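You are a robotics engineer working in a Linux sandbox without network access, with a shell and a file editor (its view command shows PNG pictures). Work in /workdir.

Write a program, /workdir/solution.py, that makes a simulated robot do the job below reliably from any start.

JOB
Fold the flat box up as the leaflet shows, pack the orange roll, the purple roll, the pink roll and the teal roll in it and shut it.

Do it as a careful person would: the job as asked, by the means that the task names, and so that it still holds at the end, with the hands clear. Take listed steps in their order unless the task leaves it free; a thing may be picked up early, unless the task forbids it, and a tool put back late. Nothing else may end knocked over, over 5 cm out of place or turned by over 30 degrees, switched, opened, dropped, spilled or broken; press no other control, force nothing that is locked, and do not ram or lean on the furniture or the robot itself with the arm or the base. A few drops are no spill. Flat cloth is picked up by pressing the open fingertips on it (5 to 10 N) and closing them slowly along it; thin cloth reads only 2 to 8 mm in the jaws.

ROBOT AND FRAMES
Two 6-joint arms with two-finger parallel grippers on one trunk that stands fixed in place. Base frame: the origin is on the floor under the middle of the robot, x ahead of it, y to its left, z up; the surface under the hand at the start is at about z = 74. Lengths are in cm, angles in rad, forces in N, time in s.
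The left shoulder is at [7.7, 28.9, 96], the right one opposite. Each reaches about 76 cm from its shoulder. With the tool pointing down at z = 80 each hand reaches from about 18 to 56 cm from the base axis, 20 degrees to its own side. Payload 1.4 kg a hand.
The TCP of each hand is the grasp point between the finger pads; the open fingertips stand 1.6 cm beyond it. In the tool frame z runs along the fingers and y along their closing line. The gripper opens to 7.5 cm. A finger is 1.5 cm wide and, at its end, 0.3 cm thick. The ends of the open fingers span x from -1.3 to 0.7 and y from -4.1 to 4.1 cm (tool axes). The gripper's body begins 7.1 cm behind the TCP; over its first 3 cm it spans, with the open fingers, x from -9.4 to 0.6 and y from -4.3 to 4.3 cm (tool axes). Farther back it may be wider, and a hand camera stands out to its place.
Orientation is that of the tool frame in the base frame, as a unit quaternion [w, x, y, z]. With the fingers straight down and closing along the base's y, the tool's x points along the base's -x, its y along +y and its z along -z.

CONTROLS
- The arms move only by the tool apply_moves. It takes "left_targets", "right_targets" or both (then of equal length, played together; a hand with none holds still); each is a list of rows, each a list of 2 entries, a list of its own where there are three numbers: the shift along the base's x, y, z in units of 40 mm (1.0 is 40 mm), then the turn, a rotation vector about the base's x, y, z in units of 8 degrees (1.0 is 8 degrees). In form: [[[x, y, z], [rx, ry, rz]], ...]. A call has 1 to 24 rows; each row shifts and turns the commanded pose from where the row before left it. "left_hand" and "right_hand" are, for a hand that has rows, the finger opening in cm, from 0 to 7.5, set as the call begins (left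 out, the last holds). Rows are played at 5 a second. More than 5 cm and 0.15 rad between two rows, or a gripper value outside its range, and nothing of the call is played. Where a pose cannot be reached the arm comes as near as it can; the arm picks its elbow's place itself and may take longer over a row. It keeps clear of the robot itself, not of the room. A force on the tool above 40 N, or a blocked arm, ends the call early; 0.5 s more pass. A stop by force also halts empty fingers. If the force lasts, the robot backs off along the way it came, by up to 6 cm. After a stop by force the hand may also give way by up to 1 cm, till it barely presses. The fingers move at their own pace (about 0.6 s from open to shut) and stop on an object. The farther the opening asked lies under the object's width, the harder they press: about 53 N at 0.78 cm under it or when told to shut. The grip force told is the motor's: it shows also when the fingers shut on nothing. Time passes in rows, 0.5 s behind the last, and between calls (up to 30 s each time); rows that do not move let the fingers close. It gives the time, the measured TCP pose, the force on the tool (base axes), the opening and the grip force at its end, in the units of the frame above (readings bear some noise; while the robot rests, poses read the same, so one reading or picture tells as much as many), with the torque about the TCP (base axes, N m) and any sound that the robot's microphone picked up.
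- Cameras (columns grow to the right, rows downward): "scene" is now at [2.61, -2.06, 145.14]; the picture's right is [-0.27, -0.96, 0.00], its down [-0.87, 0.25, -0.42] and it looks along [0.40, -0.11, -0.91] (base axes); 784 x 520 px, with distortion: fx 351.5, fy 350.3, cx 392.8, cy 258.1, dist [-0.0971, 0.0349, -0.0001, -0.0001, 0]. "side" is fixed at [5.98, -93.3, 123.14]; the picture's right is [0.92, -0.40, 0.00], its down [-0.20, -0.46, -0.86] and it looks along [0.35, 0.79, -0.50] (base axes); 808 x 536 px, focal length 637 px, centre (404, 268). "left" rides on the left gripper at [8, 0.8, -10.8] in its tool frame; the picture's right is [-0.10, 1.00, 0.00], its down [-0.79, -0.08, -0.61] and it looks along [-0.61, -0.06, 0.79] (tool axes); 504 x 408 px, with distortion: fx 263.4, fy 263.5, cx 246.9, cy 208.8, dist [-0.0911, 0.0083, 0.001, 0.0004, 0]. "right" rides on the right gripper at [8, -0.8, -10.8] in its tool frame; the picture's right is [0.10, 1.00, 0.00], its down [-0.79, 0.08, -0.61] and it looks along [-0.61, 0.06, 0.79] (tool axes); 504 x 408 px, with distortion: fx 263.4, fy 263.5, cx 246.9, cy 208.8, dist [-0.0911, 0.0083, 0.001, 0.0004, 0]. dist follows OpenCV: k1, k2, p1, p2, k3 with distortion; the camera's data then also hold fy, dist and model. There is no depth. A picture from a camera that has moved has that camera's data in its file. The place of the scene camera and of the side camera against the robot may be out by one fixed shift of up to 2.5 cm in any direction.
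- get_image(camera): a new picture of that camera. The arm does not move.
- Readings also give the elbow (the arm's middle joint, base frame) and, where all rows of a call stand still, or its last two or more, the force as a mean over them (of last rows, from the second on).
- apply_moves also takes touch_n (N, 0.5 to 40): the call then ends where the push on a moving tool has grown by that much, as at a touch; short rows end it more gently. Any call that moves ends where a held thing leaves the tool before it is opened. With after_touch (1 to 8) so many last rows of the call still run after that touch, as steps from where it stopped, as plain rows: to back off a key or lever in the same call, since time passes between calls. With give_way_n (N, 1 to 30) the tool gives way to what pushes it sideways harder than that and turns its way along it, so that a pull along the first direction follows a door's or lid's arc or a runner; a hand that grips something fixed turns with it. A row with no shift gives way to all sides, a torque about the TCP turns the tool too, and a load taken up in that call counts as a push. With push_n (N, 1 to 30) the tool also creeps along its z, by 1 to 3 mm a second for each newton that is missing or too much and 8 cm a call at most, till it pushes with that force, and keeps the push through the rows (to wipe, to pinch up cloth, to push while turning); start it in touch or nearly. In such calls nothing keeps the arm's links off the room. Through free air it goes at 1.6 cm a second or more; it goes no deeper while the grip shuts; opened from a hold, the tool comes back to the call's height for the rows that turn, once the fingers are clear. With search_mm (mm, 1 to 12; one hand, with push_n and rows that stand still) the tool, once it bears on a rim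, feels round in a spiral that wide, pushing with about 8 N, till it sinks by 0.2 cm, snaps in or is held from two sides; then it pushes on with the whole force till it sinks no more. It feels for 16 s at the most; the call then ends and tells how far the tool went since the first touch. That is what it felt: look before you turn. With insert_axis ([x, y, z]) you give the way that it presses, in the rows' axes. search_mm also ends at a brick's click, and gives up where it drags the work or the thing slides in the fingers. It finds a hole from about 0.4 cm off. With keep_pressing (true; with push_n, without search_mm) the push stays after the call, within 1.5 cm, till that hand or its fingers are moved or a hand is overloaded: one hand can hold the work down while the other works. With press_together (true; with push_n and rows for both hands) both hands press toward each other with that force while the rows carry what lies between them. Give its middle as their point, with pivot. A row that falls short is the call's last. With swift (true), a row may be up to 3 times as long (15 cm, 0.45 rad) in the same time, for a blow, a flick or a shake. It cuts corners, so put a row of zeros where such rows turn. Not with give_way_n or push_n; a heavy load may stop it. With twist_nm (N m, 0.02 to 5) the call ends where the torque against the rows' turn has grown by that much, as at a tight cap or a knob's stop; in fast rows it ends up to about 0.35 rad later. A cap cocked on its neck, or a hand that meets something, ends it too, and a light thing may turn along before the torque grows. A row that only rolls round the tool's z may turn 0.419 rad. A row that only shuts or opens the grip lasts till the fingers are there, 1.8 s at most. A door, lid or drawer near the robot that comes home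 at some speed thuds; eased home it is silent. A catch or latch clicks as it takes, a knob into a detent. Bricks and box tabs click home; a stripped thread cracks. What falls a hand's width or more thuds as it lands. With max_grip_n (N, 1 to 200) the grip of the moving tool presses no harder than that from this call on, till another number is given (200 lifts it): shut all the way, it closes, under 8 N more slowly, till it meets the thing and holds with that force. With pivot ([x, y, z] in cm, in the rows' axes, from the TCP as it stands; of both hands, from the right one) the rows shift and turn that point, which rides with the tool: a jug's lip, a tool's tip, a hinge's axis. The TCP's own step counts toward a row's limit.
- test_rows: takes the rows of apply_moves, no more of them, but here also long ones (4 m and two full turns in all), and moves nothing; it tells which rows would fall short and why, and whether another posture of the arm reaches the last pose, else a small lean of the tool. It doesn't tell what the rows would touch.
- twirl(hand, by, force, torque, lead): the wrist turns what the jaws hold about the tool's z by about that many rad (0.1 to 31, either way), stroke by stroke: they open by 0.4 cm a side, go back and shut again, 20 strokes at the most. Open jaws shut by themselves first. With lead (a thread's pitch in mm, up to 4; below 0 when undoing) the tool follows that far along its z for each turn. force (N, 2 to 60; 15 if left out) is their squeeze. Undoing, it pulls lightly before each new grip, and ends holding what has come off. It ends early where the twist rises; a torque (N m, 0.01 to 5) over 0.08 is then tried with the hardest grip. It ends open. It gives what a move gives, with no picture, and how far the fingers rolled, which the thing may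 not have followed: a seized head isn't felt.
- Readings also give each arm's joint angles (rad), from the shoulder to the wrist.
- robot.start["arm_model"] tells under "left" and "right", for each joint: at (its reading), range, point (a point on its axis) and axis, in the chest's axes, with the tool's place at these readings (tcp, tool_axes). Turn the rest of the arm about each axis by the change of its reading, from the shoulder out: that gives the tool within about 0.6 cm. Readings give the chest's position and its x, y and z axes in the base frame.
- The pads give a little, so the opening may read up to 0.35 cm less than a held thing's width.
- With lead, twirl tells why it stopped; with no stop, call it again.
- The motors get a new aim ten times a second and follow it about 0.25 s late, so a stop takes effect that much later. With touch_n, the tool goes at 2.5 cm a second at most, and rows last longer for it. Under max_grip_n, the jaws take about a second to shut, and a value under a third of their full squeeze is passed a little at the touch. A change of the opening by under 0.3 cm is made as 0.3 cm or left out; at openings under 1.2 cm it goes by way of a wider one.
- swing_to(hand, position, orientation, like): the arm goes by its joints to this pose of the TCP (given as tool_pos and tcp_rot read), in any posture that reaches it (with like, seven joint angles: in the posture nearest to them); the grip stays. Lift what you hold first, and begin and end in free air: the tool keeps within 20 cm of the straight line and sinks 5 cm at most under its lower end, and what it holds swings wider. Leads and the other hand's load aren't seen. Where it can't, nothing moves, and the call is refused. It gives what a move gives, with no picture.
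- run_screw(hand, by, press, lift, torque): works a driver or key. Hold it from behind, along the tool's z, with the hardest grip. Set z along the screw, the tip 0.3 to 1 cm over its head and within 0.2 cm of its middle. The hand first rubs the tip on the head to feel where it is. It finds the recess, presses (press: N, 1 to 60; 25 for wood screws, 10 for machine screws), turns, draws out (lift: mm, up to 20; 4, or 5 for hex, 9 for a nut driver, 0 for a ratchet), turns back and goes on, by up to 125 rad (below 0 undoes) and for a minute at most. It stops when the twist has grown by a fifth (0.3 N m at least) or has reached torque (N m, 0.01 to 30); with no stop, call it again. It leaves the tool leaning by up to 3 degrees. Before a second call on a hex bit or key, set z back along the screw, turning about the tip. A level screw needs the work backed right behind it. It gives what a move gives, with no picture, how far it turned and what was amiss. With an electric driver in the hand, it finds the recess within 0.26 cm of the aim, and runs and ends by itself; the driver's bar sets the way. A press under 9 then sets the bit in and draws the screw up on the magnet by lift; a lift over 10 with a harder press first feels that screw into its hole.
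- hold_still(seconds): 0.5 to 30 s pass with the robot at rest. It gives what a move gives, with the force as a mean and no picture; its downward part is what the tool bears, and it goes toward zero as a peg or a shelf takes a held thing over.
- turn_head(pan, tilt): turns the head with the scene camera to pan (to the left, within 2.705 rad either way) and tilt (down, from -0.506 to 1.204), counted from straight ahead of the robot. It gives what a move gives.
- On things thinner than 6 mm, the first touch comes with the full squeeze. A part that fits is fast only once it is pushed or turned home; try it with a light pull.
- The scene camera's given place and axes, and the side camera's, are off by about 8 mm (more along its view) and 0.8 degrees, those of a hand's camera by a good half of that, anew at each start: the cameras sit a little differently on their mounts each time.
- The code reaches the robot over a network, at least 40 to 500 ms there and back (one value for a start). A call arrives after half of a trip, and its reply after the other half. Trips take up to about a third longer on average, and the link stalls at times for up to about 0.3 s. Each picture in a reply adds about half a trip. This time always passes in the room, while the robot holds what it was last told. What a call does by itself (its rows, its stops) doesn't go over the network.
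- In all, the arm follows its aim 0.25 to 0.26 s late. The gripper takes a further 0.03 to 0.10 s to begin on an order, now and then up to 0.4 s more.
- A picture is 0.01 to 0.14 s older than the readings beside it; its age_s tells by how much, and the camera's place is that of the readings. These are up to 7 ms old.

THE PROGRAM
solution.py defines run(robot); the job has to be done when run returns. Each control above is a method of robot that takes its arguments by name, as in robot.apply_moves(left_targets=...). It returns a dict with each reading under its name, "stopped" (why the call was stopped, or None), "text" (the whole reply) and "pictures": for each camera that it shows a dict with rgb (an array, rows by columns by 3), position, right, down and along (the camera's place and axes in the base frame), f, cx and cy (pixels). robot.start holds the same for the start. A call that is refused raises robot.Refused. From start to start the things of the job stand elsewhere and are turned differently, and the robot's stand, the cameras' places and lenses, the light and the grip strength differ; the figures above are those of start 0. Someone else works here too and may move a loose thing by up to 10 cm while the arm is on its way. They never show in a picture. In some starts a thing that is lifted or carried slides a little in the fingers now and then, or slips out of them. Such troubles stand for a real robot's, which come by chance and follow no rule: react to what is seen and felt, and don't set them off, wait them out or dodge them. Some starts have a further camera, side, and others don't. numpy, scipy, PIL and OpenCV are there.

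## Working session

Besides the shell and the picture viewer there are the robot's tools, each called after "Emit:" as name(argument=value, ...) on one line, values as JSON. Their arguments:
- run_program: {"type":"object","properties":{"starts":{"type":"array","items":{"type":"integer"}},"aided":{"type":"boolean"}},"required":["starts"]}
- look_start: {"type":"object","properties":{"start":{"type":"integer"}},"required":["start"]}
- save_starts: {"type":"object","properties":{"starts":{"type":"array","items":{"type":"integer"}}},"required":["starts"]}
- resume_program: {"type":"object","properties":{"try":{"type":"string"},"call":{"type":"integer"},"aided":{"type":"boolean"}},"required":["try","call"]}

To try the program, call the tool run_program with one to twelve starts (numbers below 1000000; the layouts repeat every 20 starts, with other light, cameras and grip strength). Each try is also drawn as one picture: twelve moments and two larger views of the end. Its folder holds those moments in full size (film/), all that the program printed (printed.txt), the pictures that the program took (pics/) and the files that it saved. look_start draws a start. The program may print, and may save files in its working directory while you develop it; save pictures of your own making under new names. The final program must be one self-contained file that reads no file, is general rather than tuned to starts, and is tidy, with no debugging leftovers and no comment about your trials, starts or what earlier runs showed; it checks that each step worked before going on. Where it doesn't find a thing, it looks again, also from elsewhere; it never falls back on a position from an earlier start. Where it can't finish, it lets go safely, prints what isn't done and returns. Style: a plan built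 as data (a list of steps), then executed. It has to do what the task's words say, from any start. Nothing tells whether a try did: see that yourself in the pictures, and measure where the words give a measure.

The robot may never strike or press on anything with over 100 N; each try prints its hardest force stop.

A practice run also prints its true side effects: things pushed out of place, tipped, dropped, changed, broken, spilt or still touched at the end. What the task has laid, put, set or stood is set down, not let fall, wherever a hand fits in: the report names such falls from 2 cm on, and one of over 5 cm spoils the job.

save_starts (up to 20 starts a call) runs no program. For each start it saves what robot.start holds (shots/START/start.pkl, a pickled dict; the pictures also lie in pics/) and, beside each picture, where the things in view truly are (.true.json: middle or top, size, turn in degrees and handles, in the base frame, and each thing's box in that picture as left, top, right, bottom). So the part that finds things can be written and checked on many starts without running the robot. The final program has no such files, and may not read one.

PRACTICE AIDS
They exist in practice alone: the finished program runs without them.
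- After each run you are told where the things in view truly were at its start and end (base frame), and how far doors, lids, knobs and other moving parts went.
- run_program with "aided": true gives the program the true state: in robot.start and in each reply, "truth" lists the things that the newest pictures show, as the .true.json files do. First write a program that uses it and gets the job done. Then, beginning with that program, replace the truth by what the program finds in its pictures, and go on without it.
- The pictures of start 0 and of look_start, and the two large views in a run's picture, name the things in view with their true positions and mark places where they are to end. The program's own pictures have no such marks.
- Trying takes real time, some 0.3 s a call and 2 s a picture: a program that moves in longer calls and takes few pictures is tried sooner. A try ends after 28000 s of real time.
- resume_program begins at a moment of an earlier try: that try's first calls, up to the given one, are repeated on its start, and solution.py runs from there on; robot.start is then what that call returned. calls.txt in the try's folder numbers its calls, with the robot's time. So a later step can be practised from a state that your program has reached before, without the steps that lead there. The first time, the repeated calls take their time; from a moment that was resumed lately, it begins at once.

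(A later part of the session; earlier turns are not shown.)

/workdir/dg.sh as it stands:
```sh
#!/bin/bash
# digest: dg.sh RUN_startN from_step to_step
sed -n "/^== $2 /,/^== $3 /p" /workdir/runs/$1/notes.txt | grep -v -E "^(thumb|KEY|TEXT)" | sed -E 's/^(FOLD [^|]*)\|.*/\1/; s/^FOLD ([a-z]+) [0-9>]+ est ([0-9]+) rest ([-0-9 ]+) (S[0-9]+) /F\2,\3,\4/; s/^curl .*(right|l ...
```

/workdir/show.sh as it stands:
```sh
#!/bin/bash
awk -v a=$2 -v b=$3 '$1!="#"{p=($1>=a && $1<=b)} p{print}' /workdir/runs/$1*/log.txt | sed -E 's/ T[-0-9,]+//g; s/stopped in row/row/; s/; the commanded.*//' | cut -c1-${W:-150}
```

```bash
cd /workdir && cat devbot.py common.py; for s in 12 4 2 14; do echo "--- $s"; W=150 ./dg.sh 109_start$s 14 99; done
```

```text
# ======== dev harness
import pickle,glob,sys,traceback
np.set_printoptions(precision=2,suppress=True,linewidth=200)
TRUE={'left side':'far side','right side':'near side','left front ear':'far front ear','right front ear':'near front ear','left back ear':'far back ear','right back ear':'near back ear','left lid wing':'far wing','right lid wing':'near wing','lid flap':'flap'}
class Api:
    def __init__(s,r): s.r=r; s.start=r.start; s.T={}; s.n=0; s.t=r.start['time_s']; s.see(r.start); s.ex=None; s.keys=set()
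    def see(s,o):
        s.fresh=set()
        for t in o.get('truth') or []:
            n=t['name'].replace('flat box ',''); n=TRUE.get(n,n); s.T[n]=t; s.fresh.add(n)
    def __getattr__(s,name):
        if name=='Refused': return s.r.Refused
        def f(**k):
            s.k=k; o=getattr(s.r,name)(**k); s.n+=1; s.see(o); s.t=o.get('time_s',s.t); s.o=o
            if o.get('stopped'): note('STOP',s.n,o['stopped'][:110])
            ex=[l for l in o['text'].split('\n') if l.split(':')[0] not in o and l.strip()] if name=='apply_moves' else s.ex
            if ex and ex!=s.ex: note('TEXT',s.n,[l[:200] for l in ex[:3]])
            s.ex=ex
            for key in o:
                if key not in s.start and key not in('stopped','text','truth','heard','taken') and 'stop' not in key and 'mean' not in key and 'allow' not in key and (key not in s.keys or 'reach' in key): s.keys.add(key); note('KEY',s.n,key,str(o[key])[:200])
            if o.get('heard'): note('HEARD',s.n,o['heard'])
            return o
        return f
HIST={}
def save(r,tag=''):
    st=dict(arms={h:{k:v for k,v in a.__dict__.items() if k!='first_view'} for h,a in r.arms.items()},box=r.box and (r.box.place,r.box.angles),rest={k:v for k,v in r.__dict__.items() if k not in('api','arms','box','seen','bracing','carrying')},bracing=r.bracing and r.bracing.name,n=r.api.n,T=r.api.T)
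    HIST[r.api.t]=pickle.dumps(st); pickle.dump(HIST,open('state.pkl','wb'))
def boot(robot):
    if robot.start['time_s']==0: r=Robot(Api(robot))
    else:
        r=Robot.__new__(Robot); r.api=Api(robot); r.arms={h:Arm.__new__(Arm) for h in HANDS}
        H=pickle.load(open(glob.glob(f'/workdir/runs/{RESUME}*/state.pkl')[0],'rb')); HIST.update({t:v for t,v in H.items() if t<=robot.start['time_s']+.7})
        st=pickle.loads(HIST[max(HIST)]); assert abs(max(HIST)-robot.start['time_s'])<1.5,(max(HIST),robot.start['time_s'])
        for h,a in st['arms'].items(): r.arms[h].__dict__.update({'unsure':False,**a})
        r.clicks=0; r.carrying=None; r.found_at=30; r.box=st['box'] and Box(*st['box']); r.__dict__.update(st['rest']); r.bracing=r.arms.get(st.get('bracing')); r.api.n=st['n']; r.api.T={**st['T'],**r.api.T}
    globals()["CUR"]=r; return r
def truebox(r):
    T=r.api.T; b=T['flat box']
    return Box([*b['centre'][:2],(b['yaw']+360)%360-180],{n:T[n]['now'] if n in T else 0. for n in NAMES[1:]})
def say(r,tag,arm=None,parts=(),extra=''):
    T=r.api.T; out=f'{r.api.n} {tag}:'
    if arm:
        p,R=arm.now; g=arm.pose(arm.goal)
        out+=f' dp{((p-g[0])@r.box.R).round(1)} dr{(np.degrees(rotation_vector(R@g[1].T))@r.box.R).round(0)} F{(arm.felt[:3]@r.box.R).round(0)} o{arm.opening:.2f} g{arm.squeeze:.0f}'
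    out+=' | '+' '.join(f"{n}={T[n]['now']:.0f}{'' if n in r.api.fresh else '*'}/{r.box.angles[n]:.0f}" for n in parts if n in T)
    if 'flat box' in T: b=truebox(r); out+=f" B{b.place[:2]}{b.place[2]:.0f}/{r.box.place.round(1)}"
    print(out,extra)
def looked(r,camera,fit,tries):
    if globals().get('MOCK'): return
    trace('look',camera,f'{fit.agree}/{fit.count}',V(fit.change[:3]),V(np.degrees(fit.change[3:])),[round(t[0]) for t in tries]); snap(r,fit)
    if 'flat box' in r.api.T:
        d={k:v for k,v in fit.view.__dict__.items() if k not in('brown','light','rgb')}
        pickle.dump((d,fit.box.place,fit.box.angles,truebox(r).angles,r.api.fresh),open(f'look_{r.api.n:04d}.pkl','wb'))
SAID={}
def check(r,tag):
    if 'flat box' in r.api.T and r.box and not globals().get('MOCK'):
        t=truebox(r); now={n:f'{t.angles[n]:.0f}/{r.box.angles[n]:.0f}' for n in SHORT}
        ch=[n for n in SHORT if np.abs(np.array([t.angles[n],r.box.angles[n]])-SAID.get(n,0)).max()>2.5]; SAID.update({n:np.array([t.angles[n],r.box.angles[n]]) for n in ch})
        note(r.api.n,tag,*(SHORT[n]+now[n] for n in ch),'B'+V(t.place,0),'d'+V(t.place-r.box.place))
    else: note(r.api.n,tag,r.box and V(r.box.place,0))
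SHORT={'far side':'fs','near side':'ns','far front ear':'ffe','near front ear':'nfe','far back ear':'fbe','near back ear':'nbe','front wall':'fw','wall top':'wt','inner wall':'iw','back wall':'bw','lid':'lid','far wing':'fwg','near wing':'nwg','flap':'flap'}
_take=Robot.take; LAST={}
def V(v,d=1): return ','.join(f'{x:.{d}f}'.replace('-0.0','0.0') if d else str(int(round(x))) for x in v)
def take(r,reply):
    _take(r,reply); api=r.api; fr=[f for f in traceback.extract_stack()[:-1] if f.name not in('play','move','<module>')][-1]
    out=f'{api.n} {fr.name}:{fr.lineno}'; B=r.box.R if r.box else np.eye(3)
    for h,a in r.arms.items():
        if h+'_targets' in api.k or api.k.get('hand')==h:
            p,R=a.now; g=a.pose(a.goal)
            out+=f' {h[0].upper()}{len(api.k.get(h+"_targets",[]))} e{V((p+TIP*R[:,2]-g[0]-TIP*g[1][:,2])@B)} r{V(np.degrees(rotation_vector(R@g[1].T))@B,0)} F{V(a.felt[:3]@B,0)} T{V(a.felt[3:]@B,0)} o{a.opening:.1f}g{a.squeeze:.0f}'
            d=np.linalg.norm(a.told[0]-a.reading[0])
            if d>6: out+=f' d{d:.0f}/{np.linalg.norm(rotation_vector(a.told[1]@a.reading[1].T)):.2f}/{np.abs(a.joints(*a.told)-a.joints(*a.reading)).max():.2f}'
    ch=[n for n in SHORT if n in api.T and abs(api.T[n]['now']-LAST.get(n,0))>.9]; LAST.update({n:api.T[n]['now'] for n in ch})
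    out+=' | '+' '.join(f'{SHORT[n]}{LAST[n]:.0f}' for n in ch)
    if 'flat box' in api.T:
        b=np.r_[truebox(r).place,api.T['flat box']['centre'][2]-74.1]
        if np.abs((b-LAST.get('b',0))*[1,1,.3,1.5]).max()>.25: out+=' B'+V(b[:3+(b[3]>.15)]); LAST['b']=b
    open('log.txt','a').write(out+'\n'); return reply
Robot.take=take
def note(*a): print(*a,file=open('notes.txt','a')); print('#',*a,file=open('log.txt','a'))
def snap(r,fit,name=None):
    view,box=fit.view,fit.box
    s=1.3; im=cv2.resize(view.rgb[:,:,::-1],None,fx=s,fy=s); P,N,O=card_edges(view,box)
    if len(P):
        off,ok=edge_offsets(view,P,N,3)
        for u,o,k in zip(view.project(P),off,ok): cv2.circle(im,tuple(int(v) for v in (u+.5)*s),1,(0,255,0) if k and abs(o)<1.5 else (0,0,255),-1)
    cv2.imwrite(f'fit_{r.api.n:04d}{name or ""}.jpg',im)
def trace(*a): print('#',*a,file=open('log.txt','a'))
TT={}
def T1(cut,roll,total=None,slipped=0):
    r,arm=cut.robot,cut.arm
    if 'flat box' not in r.api.T: TT['o'].append(f'| {roll:.0f}:{total} o{arm.opening:.2f} g{arm.squeeze:.0f} F{arm.felt[2]:.0f}'); return
    t=truebox(r); d=(t.place-TT.setdefault('b',t.place))[:2]
    TT['o'].append(f'| {roll:.0f}:{"+".join("%.0f"%t.angles[n] for n in cut.chain)} o{arm.opening:.1f} g{arm.squeeze:.0f} F{arm.felt[:3]@cut.out:.0f},{arm.felt[2]:.0f}'+(f' c{arm.felt[3:]@cut.axis/max(arm.felt[2],5):.0f}' if total is None else '')+(f' b{d@cut.out[:2]:.1f}' if np.abs(d).max()>.15 else ''))
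def T0(cut,roll,S): TT.clear(); TT['o']=[f'S{S}']; T1(cut,roll)
def T2(cut,reached): note('FOLD',SHORT[cut.chain[-1]],f'{cut.rests.sum():.0f}>{reached:.0f}','est %.0f'%sum(cut.robot.box.angles[n] for n in cut.chain),'rest',*("%.0f"%truebox(cut.robot).angles[n] for n in cut.chain if 'flat box' in cut.robot.api.T),*TT['o'])
def run(robot):
    import time
    r=boot(robot)
    for k in range(getattr(r,'step',0),len(PLAN)):
        r.step=k; save(r); t=time.time(); c=time.process_time()
        note('==',k,PLAN[k][0],'call',r.api.n)
        if k==globals().get('UNTIL'): return
        try: ok=attempt(r,*PLAN[k])
        except Exception: note(traceback.format_exc()); print(traceback.format_exc()[-600:]); return
        check(r,f'done {time.time()-t:.0f}s cpu {time.process_time()-c:.0f}')
        if not ok: print('Not done from step',k,PLAN[k][0]); break
    else: print('all done')
    try: clear_hands(r)
    except Failed as e: print(e)
--- 12

== 14 call 968;F11,11,S25;F13,12,S8;F18,34,S10;back right 0 20 -1 63 1.1;brace left [-0. 1. 0.3] [ 0.6 -0.4 -0.7];1071 back bw24/22 flap49/50 B40,-11,0 d0.2,-0.6,0.4;1072 done 188s cpu 24 flap49/46 B40,-11,0 d0.2,0.0,0.3;
== 15 call 1072;pack orange left -21 0 60;1088 done 47s cpu 12 B40,-11,-1 d0.7,0.3,-1.1;
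== 16 call 1088;pack purple right -7 45 60;1111 done 49s cpu 8 B39,-11,0 d-0.2,-0.3,0.1;
== 17 call 1111;pack pink left -28 0 345;1130 done 40s cpu 8 B39,-11,0 d0.8,0.3,-0.7;
== 18 call 1130;pack teal right -7 240 45;1154 done 50s cpu 9 B39,-11,0 d0.2,-0.2,-0.5;
== 19 call 1154;1154 done 0s cpu 0 B39,-11,0 d0.2,-0.2,-0.5;
== 20 call 1154;shut (-10, 1);brace left [0. 8.3 4.2] [ 0. -0.7 -0.7];1193 tuck (10, -1) fbe90/89 bw91/90 lid68/64 flap49/60 B39,-11,0 d0.9,-0.1,-0.4;1208 tuck (10, -1) bw86/90 lid90/83 flap88/65 B39,-10,-2 d1.3,-0.1,-0.1;1222 done 296s cpu 54 lid95/92 flap84/86 B39,-10,-2 d0.9,-0.1,-0.4;
--- 4

== 14 call 1115;F5,8,S25;F7,8,S8;F17,31,S10;back right 0 20 -1 63 1.0;brace left [0. 1. 0.3] [ 0.4 -0.6 -0.7];STOP 1191 1 (left hand): the arm was blocked (hand on something outside);1215 back bw64/22 flap50/50 B40,-12,-1 d-0.3,-0.5,-0.5;1216 done 186s cpu 19 flap50/47 B40,-12,-1 d-0.2,-0.2,-0.4;
== 15 call 1216;pack orange left -21 0 60;1237 done 48s cpu 11 bw23/22 B40,-12,-1 d0.0,-0.1,-0.7;
== 16 call 1237;pack purple right -7 45 60;1254 done 49s cpu 9 B40,-12,-1 d-0.3,-0.5,0.0;
== 17 call 1254;pack pink left -28 0 345;1276 done 39s cpu 5 B40,-12,-1 d0.4,-0.2,-0.5;
== 18 call 1276;pack teal right -21 90 135;1297 done 48s cpu 6 B40,-12,-1 d-0.1,-0.3,0.0;
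== 19 call 1297;1297 done 0s cpu 0 B40,-12,-1 d-0.1,-0.3,0.0;
== 20 call 1297;shut (-10, 1);brace left [0. 8.3 4.2] [ 0. -0.7 -0.7];1334 tuck (10, -1) bw91/90 lid65/63 flap50/27 B40,-12,-2 d-0.2,0.2,-0.9;1350 tuck (10, -1) bw86/90 lid87/83 flap88/75 B40,-12,-4 d0.4,-0.5,-1.0;1366 done 403s cpu 88 lid95/92 flap82/86 B40,-12,-3 d0.2,-0.4,-0.4;
--- 2

== 14 call 1449;F5,7,S25;F7,8,S8;F16,19,S10;back right -3 30 -1 63 0.9;brace left [-0. 1. 0.3] [ 0.7 -0.2 -0.7];STOP 1527 1 (left hand): the arm was blocked (hand on something outside);1550 back bw22/22 flap50/50 B42,-10,-12 d1.2,0.9,0.4;1551 done 183s cpu 14 flap50/47 B42,-10,-12 d0.9,1.0,1.0;
== 15 call 1551;pack orange left -21 0 45;1570 done 56s cpu 13 B42,-10,-12 d1.1,0.9,1.1;
== 16 call 1570;pack purple right 0 45 225;1588 done 52s cpu 11 B42,-10,-12 d1.0,0.3,1.0;
== 17 call 1588;pack pink left -28 0 330;1610 done 56s cpu 10 B42,-10,-12 d1.4,0.8,1.3;
== 18 call 1610;pack teal right -21 75 135;1627 done 43s cpu 4 B42,-10,-12 d1.0,0.8,1.4;
== 19 call 1627;1627 done 0s cpu 0 B42,-10,-12 d1.0,0.8,1.4;
== 20 call 1627;shut (0, 1);brace left [0. 8.3 4.2] [ 0.2 -0.7 -0.7];1664 tuck (10, -1) bw91/90 lid62/61 flap50/51 B41,-10,-12 d0.4,0.7,1.2;1680 tuck (10, -1) bw86/90 lid89/82 flap88/73 B42,-9,-11 d1.5,0.8,1.3;1696 done 364s cpu 62 lid95/92 flap84/86 B42,-9,-11 d1.3,0.5,0.3;
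--- 14

== 14 call 978;F1,4,S25;F16,16,S20;back right 0 20 -1 63 0.9;brace left [-0. 1. 0.3] [ 0.6 -0.4 -0.7];STOP 1034 2 (left hand): the arm was blocked (hand on something outside);1059 back bw21/22 flap41/50 B39,-10,0 d0.1,1.1,-0.6;1060 done 169s cpu 15 flap41/39 B39,-10,0 d0.3,1.0,0.4;
== 15 call 1060;pack orange right 0 45 90;1078 done 52s cpu 11 B39,-10,0 d0.1,0.3,0.3;
== 16 call 1078;pack purple right -7 45 60;1093 done 35s cpu 6 B39,-10,0 d0.0,0.5,0.7;
== 17 call 1093;pack pink left -28 0 345;1113 done 42s cpu 5 B39,-10,0 d0.4,0.5,0.3;
== 18 call 1113;pack teal right -21 45 135;1130 done 49s cpu 7 B39,-10,0 d0.2,0.5,0.9;
== 19 call 1130;1130 done 0s cpu 0 B39,-10,0 d0.2,0.5,0.9;
== 20 call 1130;shut (0, 1);brace left [0. 8.3 4.2] [ 0. -0.7 -0.7];1167 tuck (10, -1) bw91/90 lid61/61 flap41/29 B39,-10,0 d-0.1,0.7,0.6;1184 tuck (10, -1) bw82/90 lid68/59 flap59/97 B39,-8,0 d0.5,0.8,1.0;1198 tuck (10, -1) lid69/93 flap46/57 B39,-10,0 d0.4,0.2,0.8;FAILED the lid springs open;1213 failed bw83/54 lid56/58 flap21/50 B39,-9,0 d0.6,0.3,0.3;shut (0, 1);brace left [0. 8.3 4.2] [ 0. -0.7 -0.7];1249 tuck (0, -1) fbe127/89 nbe126/91 bw78/90 lid60/90 fwg85/86 nwg85/91 flap52/85 B39,-9,0 d0.5,0.4,0.2;1264 done 923s cpu 176 fbe93/89 nbe88/91 bw54/89 lid57/92 flap24/86 B39,-13,0 d0.7,2.1,-0.1;
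```

```bash
cd /workdir && ls runs/109_start14 | head -20; ls runs/109_start14/*.png; ls runs/109_start14/fit_1[12]*; W=170 ./show.sh 109_start14 1150 1264
```

```text
calls.txt
film
film.png
fit_0005.jpg
fit_0009.jpg
fit_0011.jpg
fit_0014.jpg
fit_0017.jpg
fit_0021.jpg
fit_0023.jpg
fit_0025.jpg
fit_0030.jpg
fit_0033.jpg
fit_0052.jpg
fit_0077.jpg
fit_0105.jpg
fit_0131.jpg
fit_0133.jpg
fit_0161.jpg
fit_0163.jpg
runs/109_start14/film.png
runs/109_start14/fit_1105.jpg
runs/109_start14/fit_1113.jpg
runs/109_start14/fit_1124.jpg
runs/109_start14/fit_1130.jpg
runs/109_start14/fit_1144.jpg
runs/109_start14/fit_1167.jpg
runs/109_start14/fit_1184.jpg
runs/109_start14/fit_1198.jpg
runs/109_start14/fit_1213.jpg
runs/109_start14/fit_1217.jpg
runs/109_start14/fit_1249.jpg
runs/109_start14/fit_1264.jpg
1150 lower_lid:1909 R7 e0.2,-0.7,-0.5 r-1,0,0 F3,-4,0 o7.4g0 | lid8
# [76.  1. 14. 35.]
1151 lower_lid:1909 R7 e0.2,-0.7,-0.4 r-1,0,0 F3,-2,0 o7.4g0 | lid10
# [88.  1. 14. 35.]
1152 lower_lid:1909 R6 e0.3,-0.2,-0.3 r0,-1,0 F5,-2,0 o7.4g0 | 
# [90.  7. 14. 33.]
1153 lower_lid:1909 R4 e0.2,0.1,-0.1 r1,0,0 F4,-2,0 o7.4g0 | 
# [90. 13. 14. 33.]
1154 lower_lid:1909 R3 e0.1,0.2,-0.1 r1,0,0 F4,-2,0 o7.4g0 | lid13
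# [90. 20. 12. 33.]
1155 lower_lid:1909 R4 e0.0,0.1,0.3 r1,0,0 F0,-2,2 o7.4g0 | lid18
# [90. 26. 11. 33.]
1156 lower_lid:1909 R4 e-0.1,0.2,0.3 r1,0,0 F1,-1,3 o7.4g0 | bw91 lid24
# [90. 33.  9. 33.]
1157 lower_lid:1909 R4 e0.0,0.2,0.3 r1,0,0 F0,-1,4 o7.4g0 | lid30
# [90. 39.  8. 33.]
1158 lower_lid:1909 R4 e-0.1,0.2,0.3 r1,0,0 F-1,-1,4 o7.4g0 | lid36
# [90. 46.  6. 33.]
1159 lower_lid:1909 R4 e0.1,0.4,0.2 r1,0,0 F1,-1,3 o7.4g1 | fbe90 lid44
# [90. 52.  6. 33.]
1160 lower_lid:1909 R3 e0.0,0.6,0.2 r1,0,0 F0,1,4 o7.4g0 | lid50
# [90. 60.  7. 40.]
1161 lower_lid:1909 R3 e0.0,-0.3,-0.4 r-2,0,0 F1,0,2 o7.4g0 | lid60
1162 lower_lid:1910 R4 e-0.1,-0.4,-0.6 r-2,0,0 F1,-2,2 o7.4g0 | lid62
1163 lower_lid:1913 L4 e-0.4,0.1,-0.3 r0,0,-1 F2,0,-2 o0.0g12 | 
1164 lower_lid:1915 L6 e0.1,0.2,-0.5 r1,-1,-1 F3,-1,-2 o0.0g12 | 
1165 travel:885 L24 e3.8,2.6,6.3 r-8,-3,4 F-5,3,-1 o4.5g0 d9/0.19/0.13 | lid61 B39.3,-10.2,0.0
1166 travel:885 L8 e-0.4,0.1,-0.1 r1,0,-1 F1,-1,1 o4.5g0 | 
# look left 214/268 -0.6,-0.2,0.3 -0.5,0.0,0.1 [132, 126]
# 1167 tuck (10, -1) bw91/90 lid61/61 flap41/29 B39,-10,0 d-0.1,0.7,0.6
1168 tuck_flap:1922 L4 e-0.4,0.6,-0.4 r1,1,0 F-4,5,-1 o4.5g0 | 
1169 settle:806 L2 e0.1,0.1,0.1 r0,0,0 F-3,3,-1 o4.5g0 | 
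# 70 29 1.6 0 0
1170 go:1934 L5 e0.2,-0.2,0.3 r0,-1,-1 F3,-4,1 o4.5g0 R5 e-0.2,0.0,-0.5 r-1,0,0 F0,0,0 o7.4g0 | lid68
# 70 44 2 1.5 0
1171 go:1934 L5 e0.0,-0.3,0.2 r0,0,-1 F4,-3,1 o4.6g0 R5 e-0.2,0.2,-0.4 r0,0,0 F0,-1,-1 o7.4g0 | flap49
# 70 85 2.3 0.7 0.3
1172 go:1934 L5 e-0.4,0.9,0.2 r3,0,-1 F1,2,3 o4.6g1 R5 e-0.3,0.0,-0.4 r0,0,0 F-2,-1,-1 o7.5g1 | bw87 lid74 flap56
# 70 85 2.3 2.2 0.4
1173 go:1934 L5 e-0.5,0.8,-0.2 r2,1,-1 F0,3,2 o4.6g1 R5 e-0.3,0.1,-0.4 r0,0,0 F-1,-3,0 o7.5g1 | bw86 lid76 flap59
# 70 85 2.3 3.7 0.0
1174 go:1934 L5 e-0.5,0.5,-0.1 r1,1,-1 F0,5,3 o4.6g1 R5 e-0.2,-0.1,-0.5 r-1,0,0 F2,-5,0 o7.5g2 | fbe89 nbe89 bw84 flap68
# 70 85 2.3 4.9 -0.2
1175 go:1934 L5 e-0.6,0.3,-0.1 r1,1,-1 F-2,6,1 o4.6g2 R5 e-0.2,0.0,-0.4 r0,0,0 F0,-4,-1 o7.5g1 | flap73
# 70 85 2.3 5.7 -0.5
1176 go:1934 L5 e-0.6,-0.3,0.0 r-1,1,-1 F-2,6,3 o4.6g2 R5 e-0.3,0.0,-0.4 r0,0,0 F-1,-4,0 o7.5g2 | flap89
# 70 100 2.4 4.7 -0.4
1177 go:1934 L5 e-0.5,-0.2,0.2 r0,1,-1 F-2,6,3 o4.6g2 R5 e-0.3,0.0,-0.4 r0,0,0 F-1,-4,-1 o7.5g2 | flap103
# 77 100 2.4 4.3 0.8
1178 go:1934 L5 e-0.3,-0.3,-0.2 r0,1,-1 F3,0,1 o4.6g2 R5 e-0.3,0.0,-0.4 r0,0,0 F-2,-3,1 o7.5g1 | bw85 lid82 flap105
# 81 100 2.3 4.3 1.8
1179 go:1934 L5 e-0.2,-0.4,0.0 r0,0,-1 F4,0,3 o4.6g2 R5 e-0.3,0.0,-0.4 r0,0,0 F-1,-4,1 o7.5g1 | lid85
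# 85 100 1.2 4.3 4.8
1180 go:1934 L5 e-0.7,0.2,-1.0 r0,2,-1 F-4,7,2 o4.6g4 R5 e-0.3,0.1,-0.4 r0,0,0 F-2,-2,-1 o7.5g1 | bw86 lid92 flap95
# 85 90 1.2 0 1
1181 go:1934 L5 e-0.2,-0.2,-0.6 r0,0,-1 F4,-4,-1 o4.5g0 R5 e-0.2,0.1,-0.3 r0,0,0 F0,0,0 o7.4g0 |  B39.0,-8.9,-1.0,0.2
1182 rise:820 L7 e0.2,-0.3,0.2 r-1,0,-1 F-1,0,-1 o4.5g0 | bw82 lid69 fwg90 nwg92 flap60 B39.4,-8.5,0.0,0.7
1183 travel:885 L6 e-0.4,0.6,-0.3 r1,1,-1 F-5,4,-1 o4.5g0 | 
# look left 141/188 0.5,-1.6,0.0 -0.1,-0.1,0.4 [85, 78]
# 1184 tuck (10, -1) bw82/90 lid68/59 flap59/97 B39,-8,0 d0.5,0.8,1.0
1185 tuck_flap:1922 L3 e-0.3,0.5,-0.2 r1,1,0 F-5,4,0 o4.5g0 | lid70
1186 settle:806 L2 e-0.1,0.3,0.1 r1,0,0 F-3,4,0 o4.5g0 | 
# 70 97 1.6 0 0
1187 go:1934 L5 e0.0,-0.2,0.0 r0,0,-1 F4,-4,0 o4.5g0 R5 e-0.2,0.1,-0.3 r0,0,0 F0,-1,0 o7.4g0 | bw85 lid80 flap58
# 70 112 2 1.5 0
1188 go:1934 L5 e-0.1,-0.2,0.0 r0,0,-1 F4,-2,1 o4.6g1 R5 e-0.3,0.2,-0.3 r0,0,0 F1,-1,0 o7.4g0 | lid78 flap65 B39.3,-10.0,0.0
# 70 85 2.3 1.0 0.1
1189 go:1934 L5 e0.0,-0.6,0.2 r-1,0,-1 F4,-3,0 o4.5g0 R5 e-0.3,0.2,-0.3 r0,0,0 F-1,-1,0 o7.4g0 | flap62
# 70 100 2.4 0.0 0.4
1190 go:1934 L5 e-0.5,0.3,-0.1 r1,0,-1 F1,0,2 o4.6g0 R5 e-0.3,0.1,-0.3 r0,0,0 F-1,0,1 o7.4g0 | lid78 flap63
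# 70 100 2.4 0.9 0.2
1191 go:1934 L5 e-0.7,0.4,-0.5 r2,1,-1 F-1,3,1 o4.6g1 R5 e-0.3,0.1,-0.3 r0,0,0 F0,-2,0 o7.4g0 | lid80 flap64
# 77 100 2.4 1.6 0.4
1192 go:1934 L5 e-0.2,0.2,-0.2 r1,0,-1 F4,-1,0 o4.6g1 R5 e-0.3,0.2,-0.3 r0,0,0 F0,-1,1 o7.4g0 | lid84 flap67
# 81 100 2.3 1.6 1.4
1193 go:1934 L5 e-0.5,0.1,0.7 r1,1,-1 F2,0,4 o4.6g0 R5 e-0.3,0.2,-0.3 r0,0,0 F1,-1,0 o7.4g0 | 
# 85 100 1.2 1.6 4.4
1194 go:1934 L5 e-0.7,0.6,-0.2 r2,2,-1 F-4,5,5 o4.6g2 R5 e-0.3,0.2,-0.3 r0,0,0 F1,0,1 o7.4g0 | bw86 lid89 flap42
# 85 90 1.2 0 1
1195 go:1934 L5 e-0.2,-0.2,-0.2 r0,0,-1 F2,-2,-1 o4.5g0 R5 e-0.2,0.1,-0.3 r0,0,0 F0,0,1 o7.4g0 | bw89 lid86 flap44
1196 rise:820 L7 e0.2,-0.3,0.1 r0,0,-1 F-1,0,-2 o4.5g0 | bw82 lid69 flap46
1197 travel:885 L6 e-0.3,0.4,-0.3 r1,1,-1 F-4,4,-1 o4.5g0 | 
# look left 187/227 0.0,0.8,0.0 0.0,-0.1,-0.1 [117]
# 1198 tuck (10, -1) lid69/93 flap46/57 B39,-10,0 d0.4,0.2,0.8
1199 shut_lid:1969 R3 e-0.2,0.1,-0.3 r0,0,0 F-1,0,1 o7.4g0 | 
1200 rise:820 R8 e0.1,0.1,-0.1 r0,0,0 F0,0,-1 o7.4g0 | bw80 lid66 B39.4,-9.5,0.0
1201 shut_lid:1972 L7 e-0.4,0.5,-0.2 r1,1,0 F-4,4,1 o4.5g0 | lid84 nwg91
1202 settle:806 L2 e0.3,-0.2,-0.1 r0,-1,0 F2,0,0 o4.5g0 | 
1203 settle:806 L2 e0.5,-0.4,0.0 r-1,-1,0 F4,-4,0 o4.5g0 | 
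1204 shut_lid:1975 L7 e0.1,0.0,0.4 r0,-1,0 F0,0,7 o4.5g0 | lid91 flap20
1205 shut_lid:1975 L3 e0.1,0.0,0.3 r0,-1,0 F-1,1,11 o4.5g0 | lid92 flap0
1206 shut_lid:1975 L3 e0.1,0.0,0.5 r0,-1,0 F0,3,17 o4.5g0 | flap-1
1207 shut_lid:1976 L5 e0.0,0.2,0.1 r1,0,0 F-2,2,7 o4.5g0 | 
1208 rise:820 L9 e0.7,-0.4,-0.1 r-1,-1,0 F2,0,-2 o4.5g0 | bw83 lid70 flap19
1209 travel:885 R24 e0.4,-0.3,0.4 r-1,-1,0 F2,-1,2 o7.4g0 | flap21
1210 travel:885 R2 e0.3,-0.3,0.3 r-1,-1,0 F2,0,1 o7.4g0 |  B39.3,-9.4,1.0
1211 travel:885 L24 e-0.2,0.2,-0.1 r1,0,0 F3,-1,2 o7.4g0 | lid56 B39.3,-9.4,0.0
1212 find_things:2169 | 
# look scene 136/175 0.2,0.0,0.0 0.0,0.2,-0.6 [56, 48, 32, 53, 83, 75, 79, 71]
# FAILED the lid springs open
# 1213 failed bw83/54 lid56/58 flap21/50 B39,-9,0 d0.6,0.3,0.3
1214 travel:885 R3 e0.0,-0.1,0.1 r0,0,0 F1,-1,0 o7.4g0 | 
1215 travel:885 L3 e-0.4,0.2,-0.3 r1,1,0 F1,-1,1 o7.4g0 | 
1216 find_things:2169 | 
# look scene 135/175 0.1,0.0,0.0 0.0,0.2,-0.1 [56, 48, 31, 53, 82, 74, 78, 70]
# shut (0, 1)
# brace left [0.  8.3 4.2] [ 0.  -0.7 -0.7]
1218 travel:885 L19 e-0.4,0.1,-0.4 r1,0,-1 F-3,0,0 o0.0g2 | 
1219 land:810 L10 e-0.4,0.0,-0.2 r0,0,-1 F0,0,2 o0.0g2 | 
1220 land:816 L2 e-0.5,0.1,-0.2 r1,0,-1 F1,1,1 o0.0g2 | 
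1221 land:816 L2 e-0.4,0.0,-0.2 r0,0,-1 F0,1,2 o0.0g2 | 
1222 land:816 L2 e-0.5,0.1,-0.2 r1,0,-1 F0,1,2 o0.0g3 | nbe88
1223 land:816 L2 e-0.5,0.0,0.0 r0,0,-1 F-1,1,2 o0.0g2 | 
1224 land:816 L2 e-0.5,-0.1,0.3 r0,0,-1 F0,2,4 o0.0g1 | 
1225 land:816 L2 e-0.5,-0.2,0.6 r-1,0,-1 F-2,2,4 o0.0g2 |  B39.3,-9.6,1.0
1226 land:816 L2 e-0.6,-0.4,1.0 r-2,1,-2 F-3,3,6 o0.0g2 | 
1227 brace:1376 L3 e-0.9,0.6,-1.4 r3,1,0 F1,0,0 o0.0g2 | fbe88
1228 brace:1376 L3 e-1.4,1.6,-2.8 r7,2,1 F-1,0,2 o0.0g2 | 
1229 brace:1376 L3 e-1.7,1.8,-3.2 r8,2,1 F1,0,4 o0.0g2 | 
1230 brace:1376 L2 e-1.7,2.0,-3.5 r8,2,1 F1,0,6 o0.0g2 | 
1231 brace:1376 L1 e-1.6,2.0,-3.4 r8,2,1 F2,1,7 o0.0g2 | 
1232 travel:885 R21 e-0.2,-0.2,0.1 r0,0,0 F-4,2,-1 o7.4g0 | 
1233 lower_lid:1905 R7 e0.1,-0.4,0.1 r-1,0,0 F0,-1,2 o7.4g0 | 
# [88. 10. 14. 35.]
1234 lower_lid:1909 R5 e0.2,0.1,0.0 r0,0,0 F5,-1,0 o7.4g0 | 
# [90. 16. 13. 33.]
1235 lower_lid:1909 R4 e0.1,0.3,0.1 r1,0,0 F3,0,0 o7.4g0 | lid59
# [90. 21. 12. 33.]
1236 lower_lid:1909 R3 e0.1,0.2,0.3 r1,0,0 F1,0,1 o7.4g0 | lid62
# [90. 26. 11. 33.]
1237 lower_lid:1909 R3 e0.1,0.3,0.2 r1,0,0 F1,-1,2 o7.4g0 | lid65
# [90. 31. 10. 33.]
1238 lower_lid:1909 R3 e0.0,0.2,0.4 r1,0,0 F0,-1,3 o7.4g0 | lid67
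# [90. 37.  9. 33.]
1239 lower_lid:1909 R3 e0.1,0.6,1.4 r3,0,0 F0,-2,7 o7.4g1 | 
# [90. 42.  7. 33.]
1240 lower_lid:1909 R3 e0.0,1.2,2.5 r5,0,-1 F-1,-2,11 o7.5g2 | fwg89 nwg89
# [90. 47.  6. 33.]
1241 lower_lid:1909 R3 e0.1,1.9,3.5 r8,1,-1 F-1,-2,14 o7.5g3 | bw66 lid66 fwg87 nwg87
# [90. 52.  6. 33.]
1242 lower_lid:1909 R3 e0.1,2.5,4.2 r10,1,-1 F0,-1,15 o7.5g3 | bw68 fwg86 nwg86
# [90. 60.  7. 40.]
1243 lower_lid:1909 R3 e0.2,1.4,4.1 r7,2,-2 F0,-3,17 o7.4g0 | bw70 lid64 fwg85 B39.4,-9.1,0.0
1244 lower_lid:1910 R4 e0.3,0.9,4.1 r7,2,-3 F0,-7,17 o7.4g0 | bw71 nwg85
1245 lower_lid:1913 L4 e-2.0,0.9,-1.6 r3,3,-1 F0,0,-3 o0.0g2 | bw73 lid63
1246 lower_lid:1915 L6 e0.0,0.2,-0.5 r1,-1,-1 F2,-1,-3 o0.0g2 | bw75
1247 travel:885 L24 e9.9,13.0,9.1 r-16,-9,32 F-5,1,-2 o4.5g0 d19/0.67/0.42 | fbe127 nbe126 bw77 lid61
1248 travel:885 L17 e-0.4,0.3,0.3 r1,0,-1 F-5,5,0 o4.5g0 | bw78 flap52
# look left 148/175 -0.2,-0.3,0.0 0.0,-0.1,0.0 [95]
# 1249 tuck (0, -1) fbe127/89 nbe126/91 bw78/90 lid60/90 fwg85/86 nwg85/91 flap52/85 B39,-9,0 d0.5,0.4,0.2
1250 shut_lid:1969 R3 e0.2,2.0,3.5 r8,1,-1 F1,1,9 o7.4g0 | fbe111 nbe110 bw83 lid64 fwg86 nwg86 flap30
1251 rise:820 R8 e0.1,0.6,0.3 r2,1,-1 F0,0,-3 o7.4g0 | fbe93 nbe92 bw78
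1252 shut_lid:1972 L8 e-0.6,0.8,-0.3 r2,1,-1 F-5,6,0 o4.5g0 | bw86 lid84 flap35 B39.5,-12.8,0.0
1253 settle:806 L2 e0.0,0.3,-0.2 r1,0,0 F3,-1,0 o4.5g0 | 
1254 settle:806 L2 e-0.1,0.0,-0.1 r0,0,0 F4,-3,-2 o4.5g0 | flap34
1255 shut_lid:1975 L7 e-0.6,0.3,0.2 r1,1,0 F1,1,8 o4.5g0 | lid90 flap29 B39.4,-13.1,0.0
1256 shut_lid:1975 L3 e-0.6,0.3,0.2 r1,1,0 F1,1,11 o4.5g0 | flap26
1257 shut_lid:1975 L3 e-0.6,0.4,0.4 r1,1,0 F-1,3,16 o4.5g0 | flap25
1258 shut_lid:1976 L5 e-0.6,0.4,0.1 r1,1,0 F1,1,7 o4.5g0 | 
1259 rise:820 L10 e-0.4,0.0,0.2 r0,1,0 F5,-3,2 o4.5g0 | bw70 lid63
1260 travel:885 R24 e0.4,-0.4,0.3 r-1,-1,0 F2,-2,2 o7.4g0 | lid57
1261 travel:885 R2 e0.2,-0.3,0.2 r-1,0,0 F1,-1,2 o7.4g0 | 
1262 travel:885 L24 e-0.3,0.0,-0.1 r1,0,0 F2,-1,2 o7.4g0 | nbe88 bw54
1263 find_things:2169 | 
# look scene 119/137 0.2,6.0,0.0 0.1,0.1,-0.2 [4, 18, 13, 14, 63, 29, 68]
# 1264 done 923s cpu 176 fbe93/89 nbe88/91 bw54/89 lid57/92 flap24/86 B39,-13,0 d0.7,2.1,-0.1
```

```bash
cd /workdir && cat mont.py; cd runs/109_start14; python3 ../../mont.py 2>&1 | head -3; ls film; cat printed.txt | tail -20
```

```text
import cv2,numpy as np,glob,sys
# usage: mont.py glob [cols] [crop x0,y0,x1,y1|-] [scale] [idx list]
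fs=sorted(glob.glob(sys.argv[1])); cols=int(sys.argv[2]) if len(sys.argv)>2 else 4
if len(sys.argv)>5: fs=eval('fs'+sys.argv[5]) if sys.argv[5][0]=='[' else [fs[int(i)] for i in sys.argv[5].split(',')]
ims=[]
for f in fs:
    im=cv2.imread(f)
    if len(sys.argv)>3 and sys.argv[3]!='-':
        x0,y0,x1,y1=map(int,sys.argv[3].split(','));im=im[y0:y1,x0:x1]
    s=float(sys.argv[4]) if len(sys.argv)>4 else 1
    im=cv2.resize(im,None,fx=s,fy=s,interpolation=cv2.INTER_CUBIC if s>=1 else cv2.INTER_AREA)
    cv2.putText(im,f.split('/')[-1][:-4],(3,14),0,.5,(0,255,255),1);ims.append(im)
H=max(i.shape[0] for i in ims);W=max(i.shape[1] for i in ims)
ims=[cv2.copyMakeBorder(i,0,H-i.shape[0],0,W-i.shape[1],0) for i in ims]
ims+=[ims[0]*0]*(-len(ims)%cols)
cv2.imwrite('v/m.png',np.vstack([np.hstack(ims[k:k+cols]) for k in range(0,len(ims),cols)]))
Traceback (most recent call last):
  File "/workdir/runs/109_start14/../../mont.py", line 3, in <module>
    fs=sorted(glob.glob(sys.argv[1])); cols=int(sys.argv[2]) if len(sys.argv)>2 else 4
00_0s.png
01_85s.png
02_158s.png
03_303s.png
04_604s.png
05_803s.png
06_1130s.png
07_1394s.png
08_1895s.png
09_2599s.png
10_2829s.png
11_3037s.png
Trying to fold the near side up: the box is not seen where it should be
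Trying to roll the inner wall in and lock its tabs: the box is not seen where it should be
Trying to shut the lid: the lid springs open
all done
```

```bash
cd /workdir && python3 mont.py 'runs/109_start14/fit_1[12]*.jpg' 3 - 0.75 '[4:]' && ls runs/109_start14/pics | tail -12
```

```text
910_right.json
910_right.png
914_right.json
914_right.png
937_right.json
937_right.png
962_right.json
962_right.png
988_right.json
988_right.png
990_right.json
990_right.png
```

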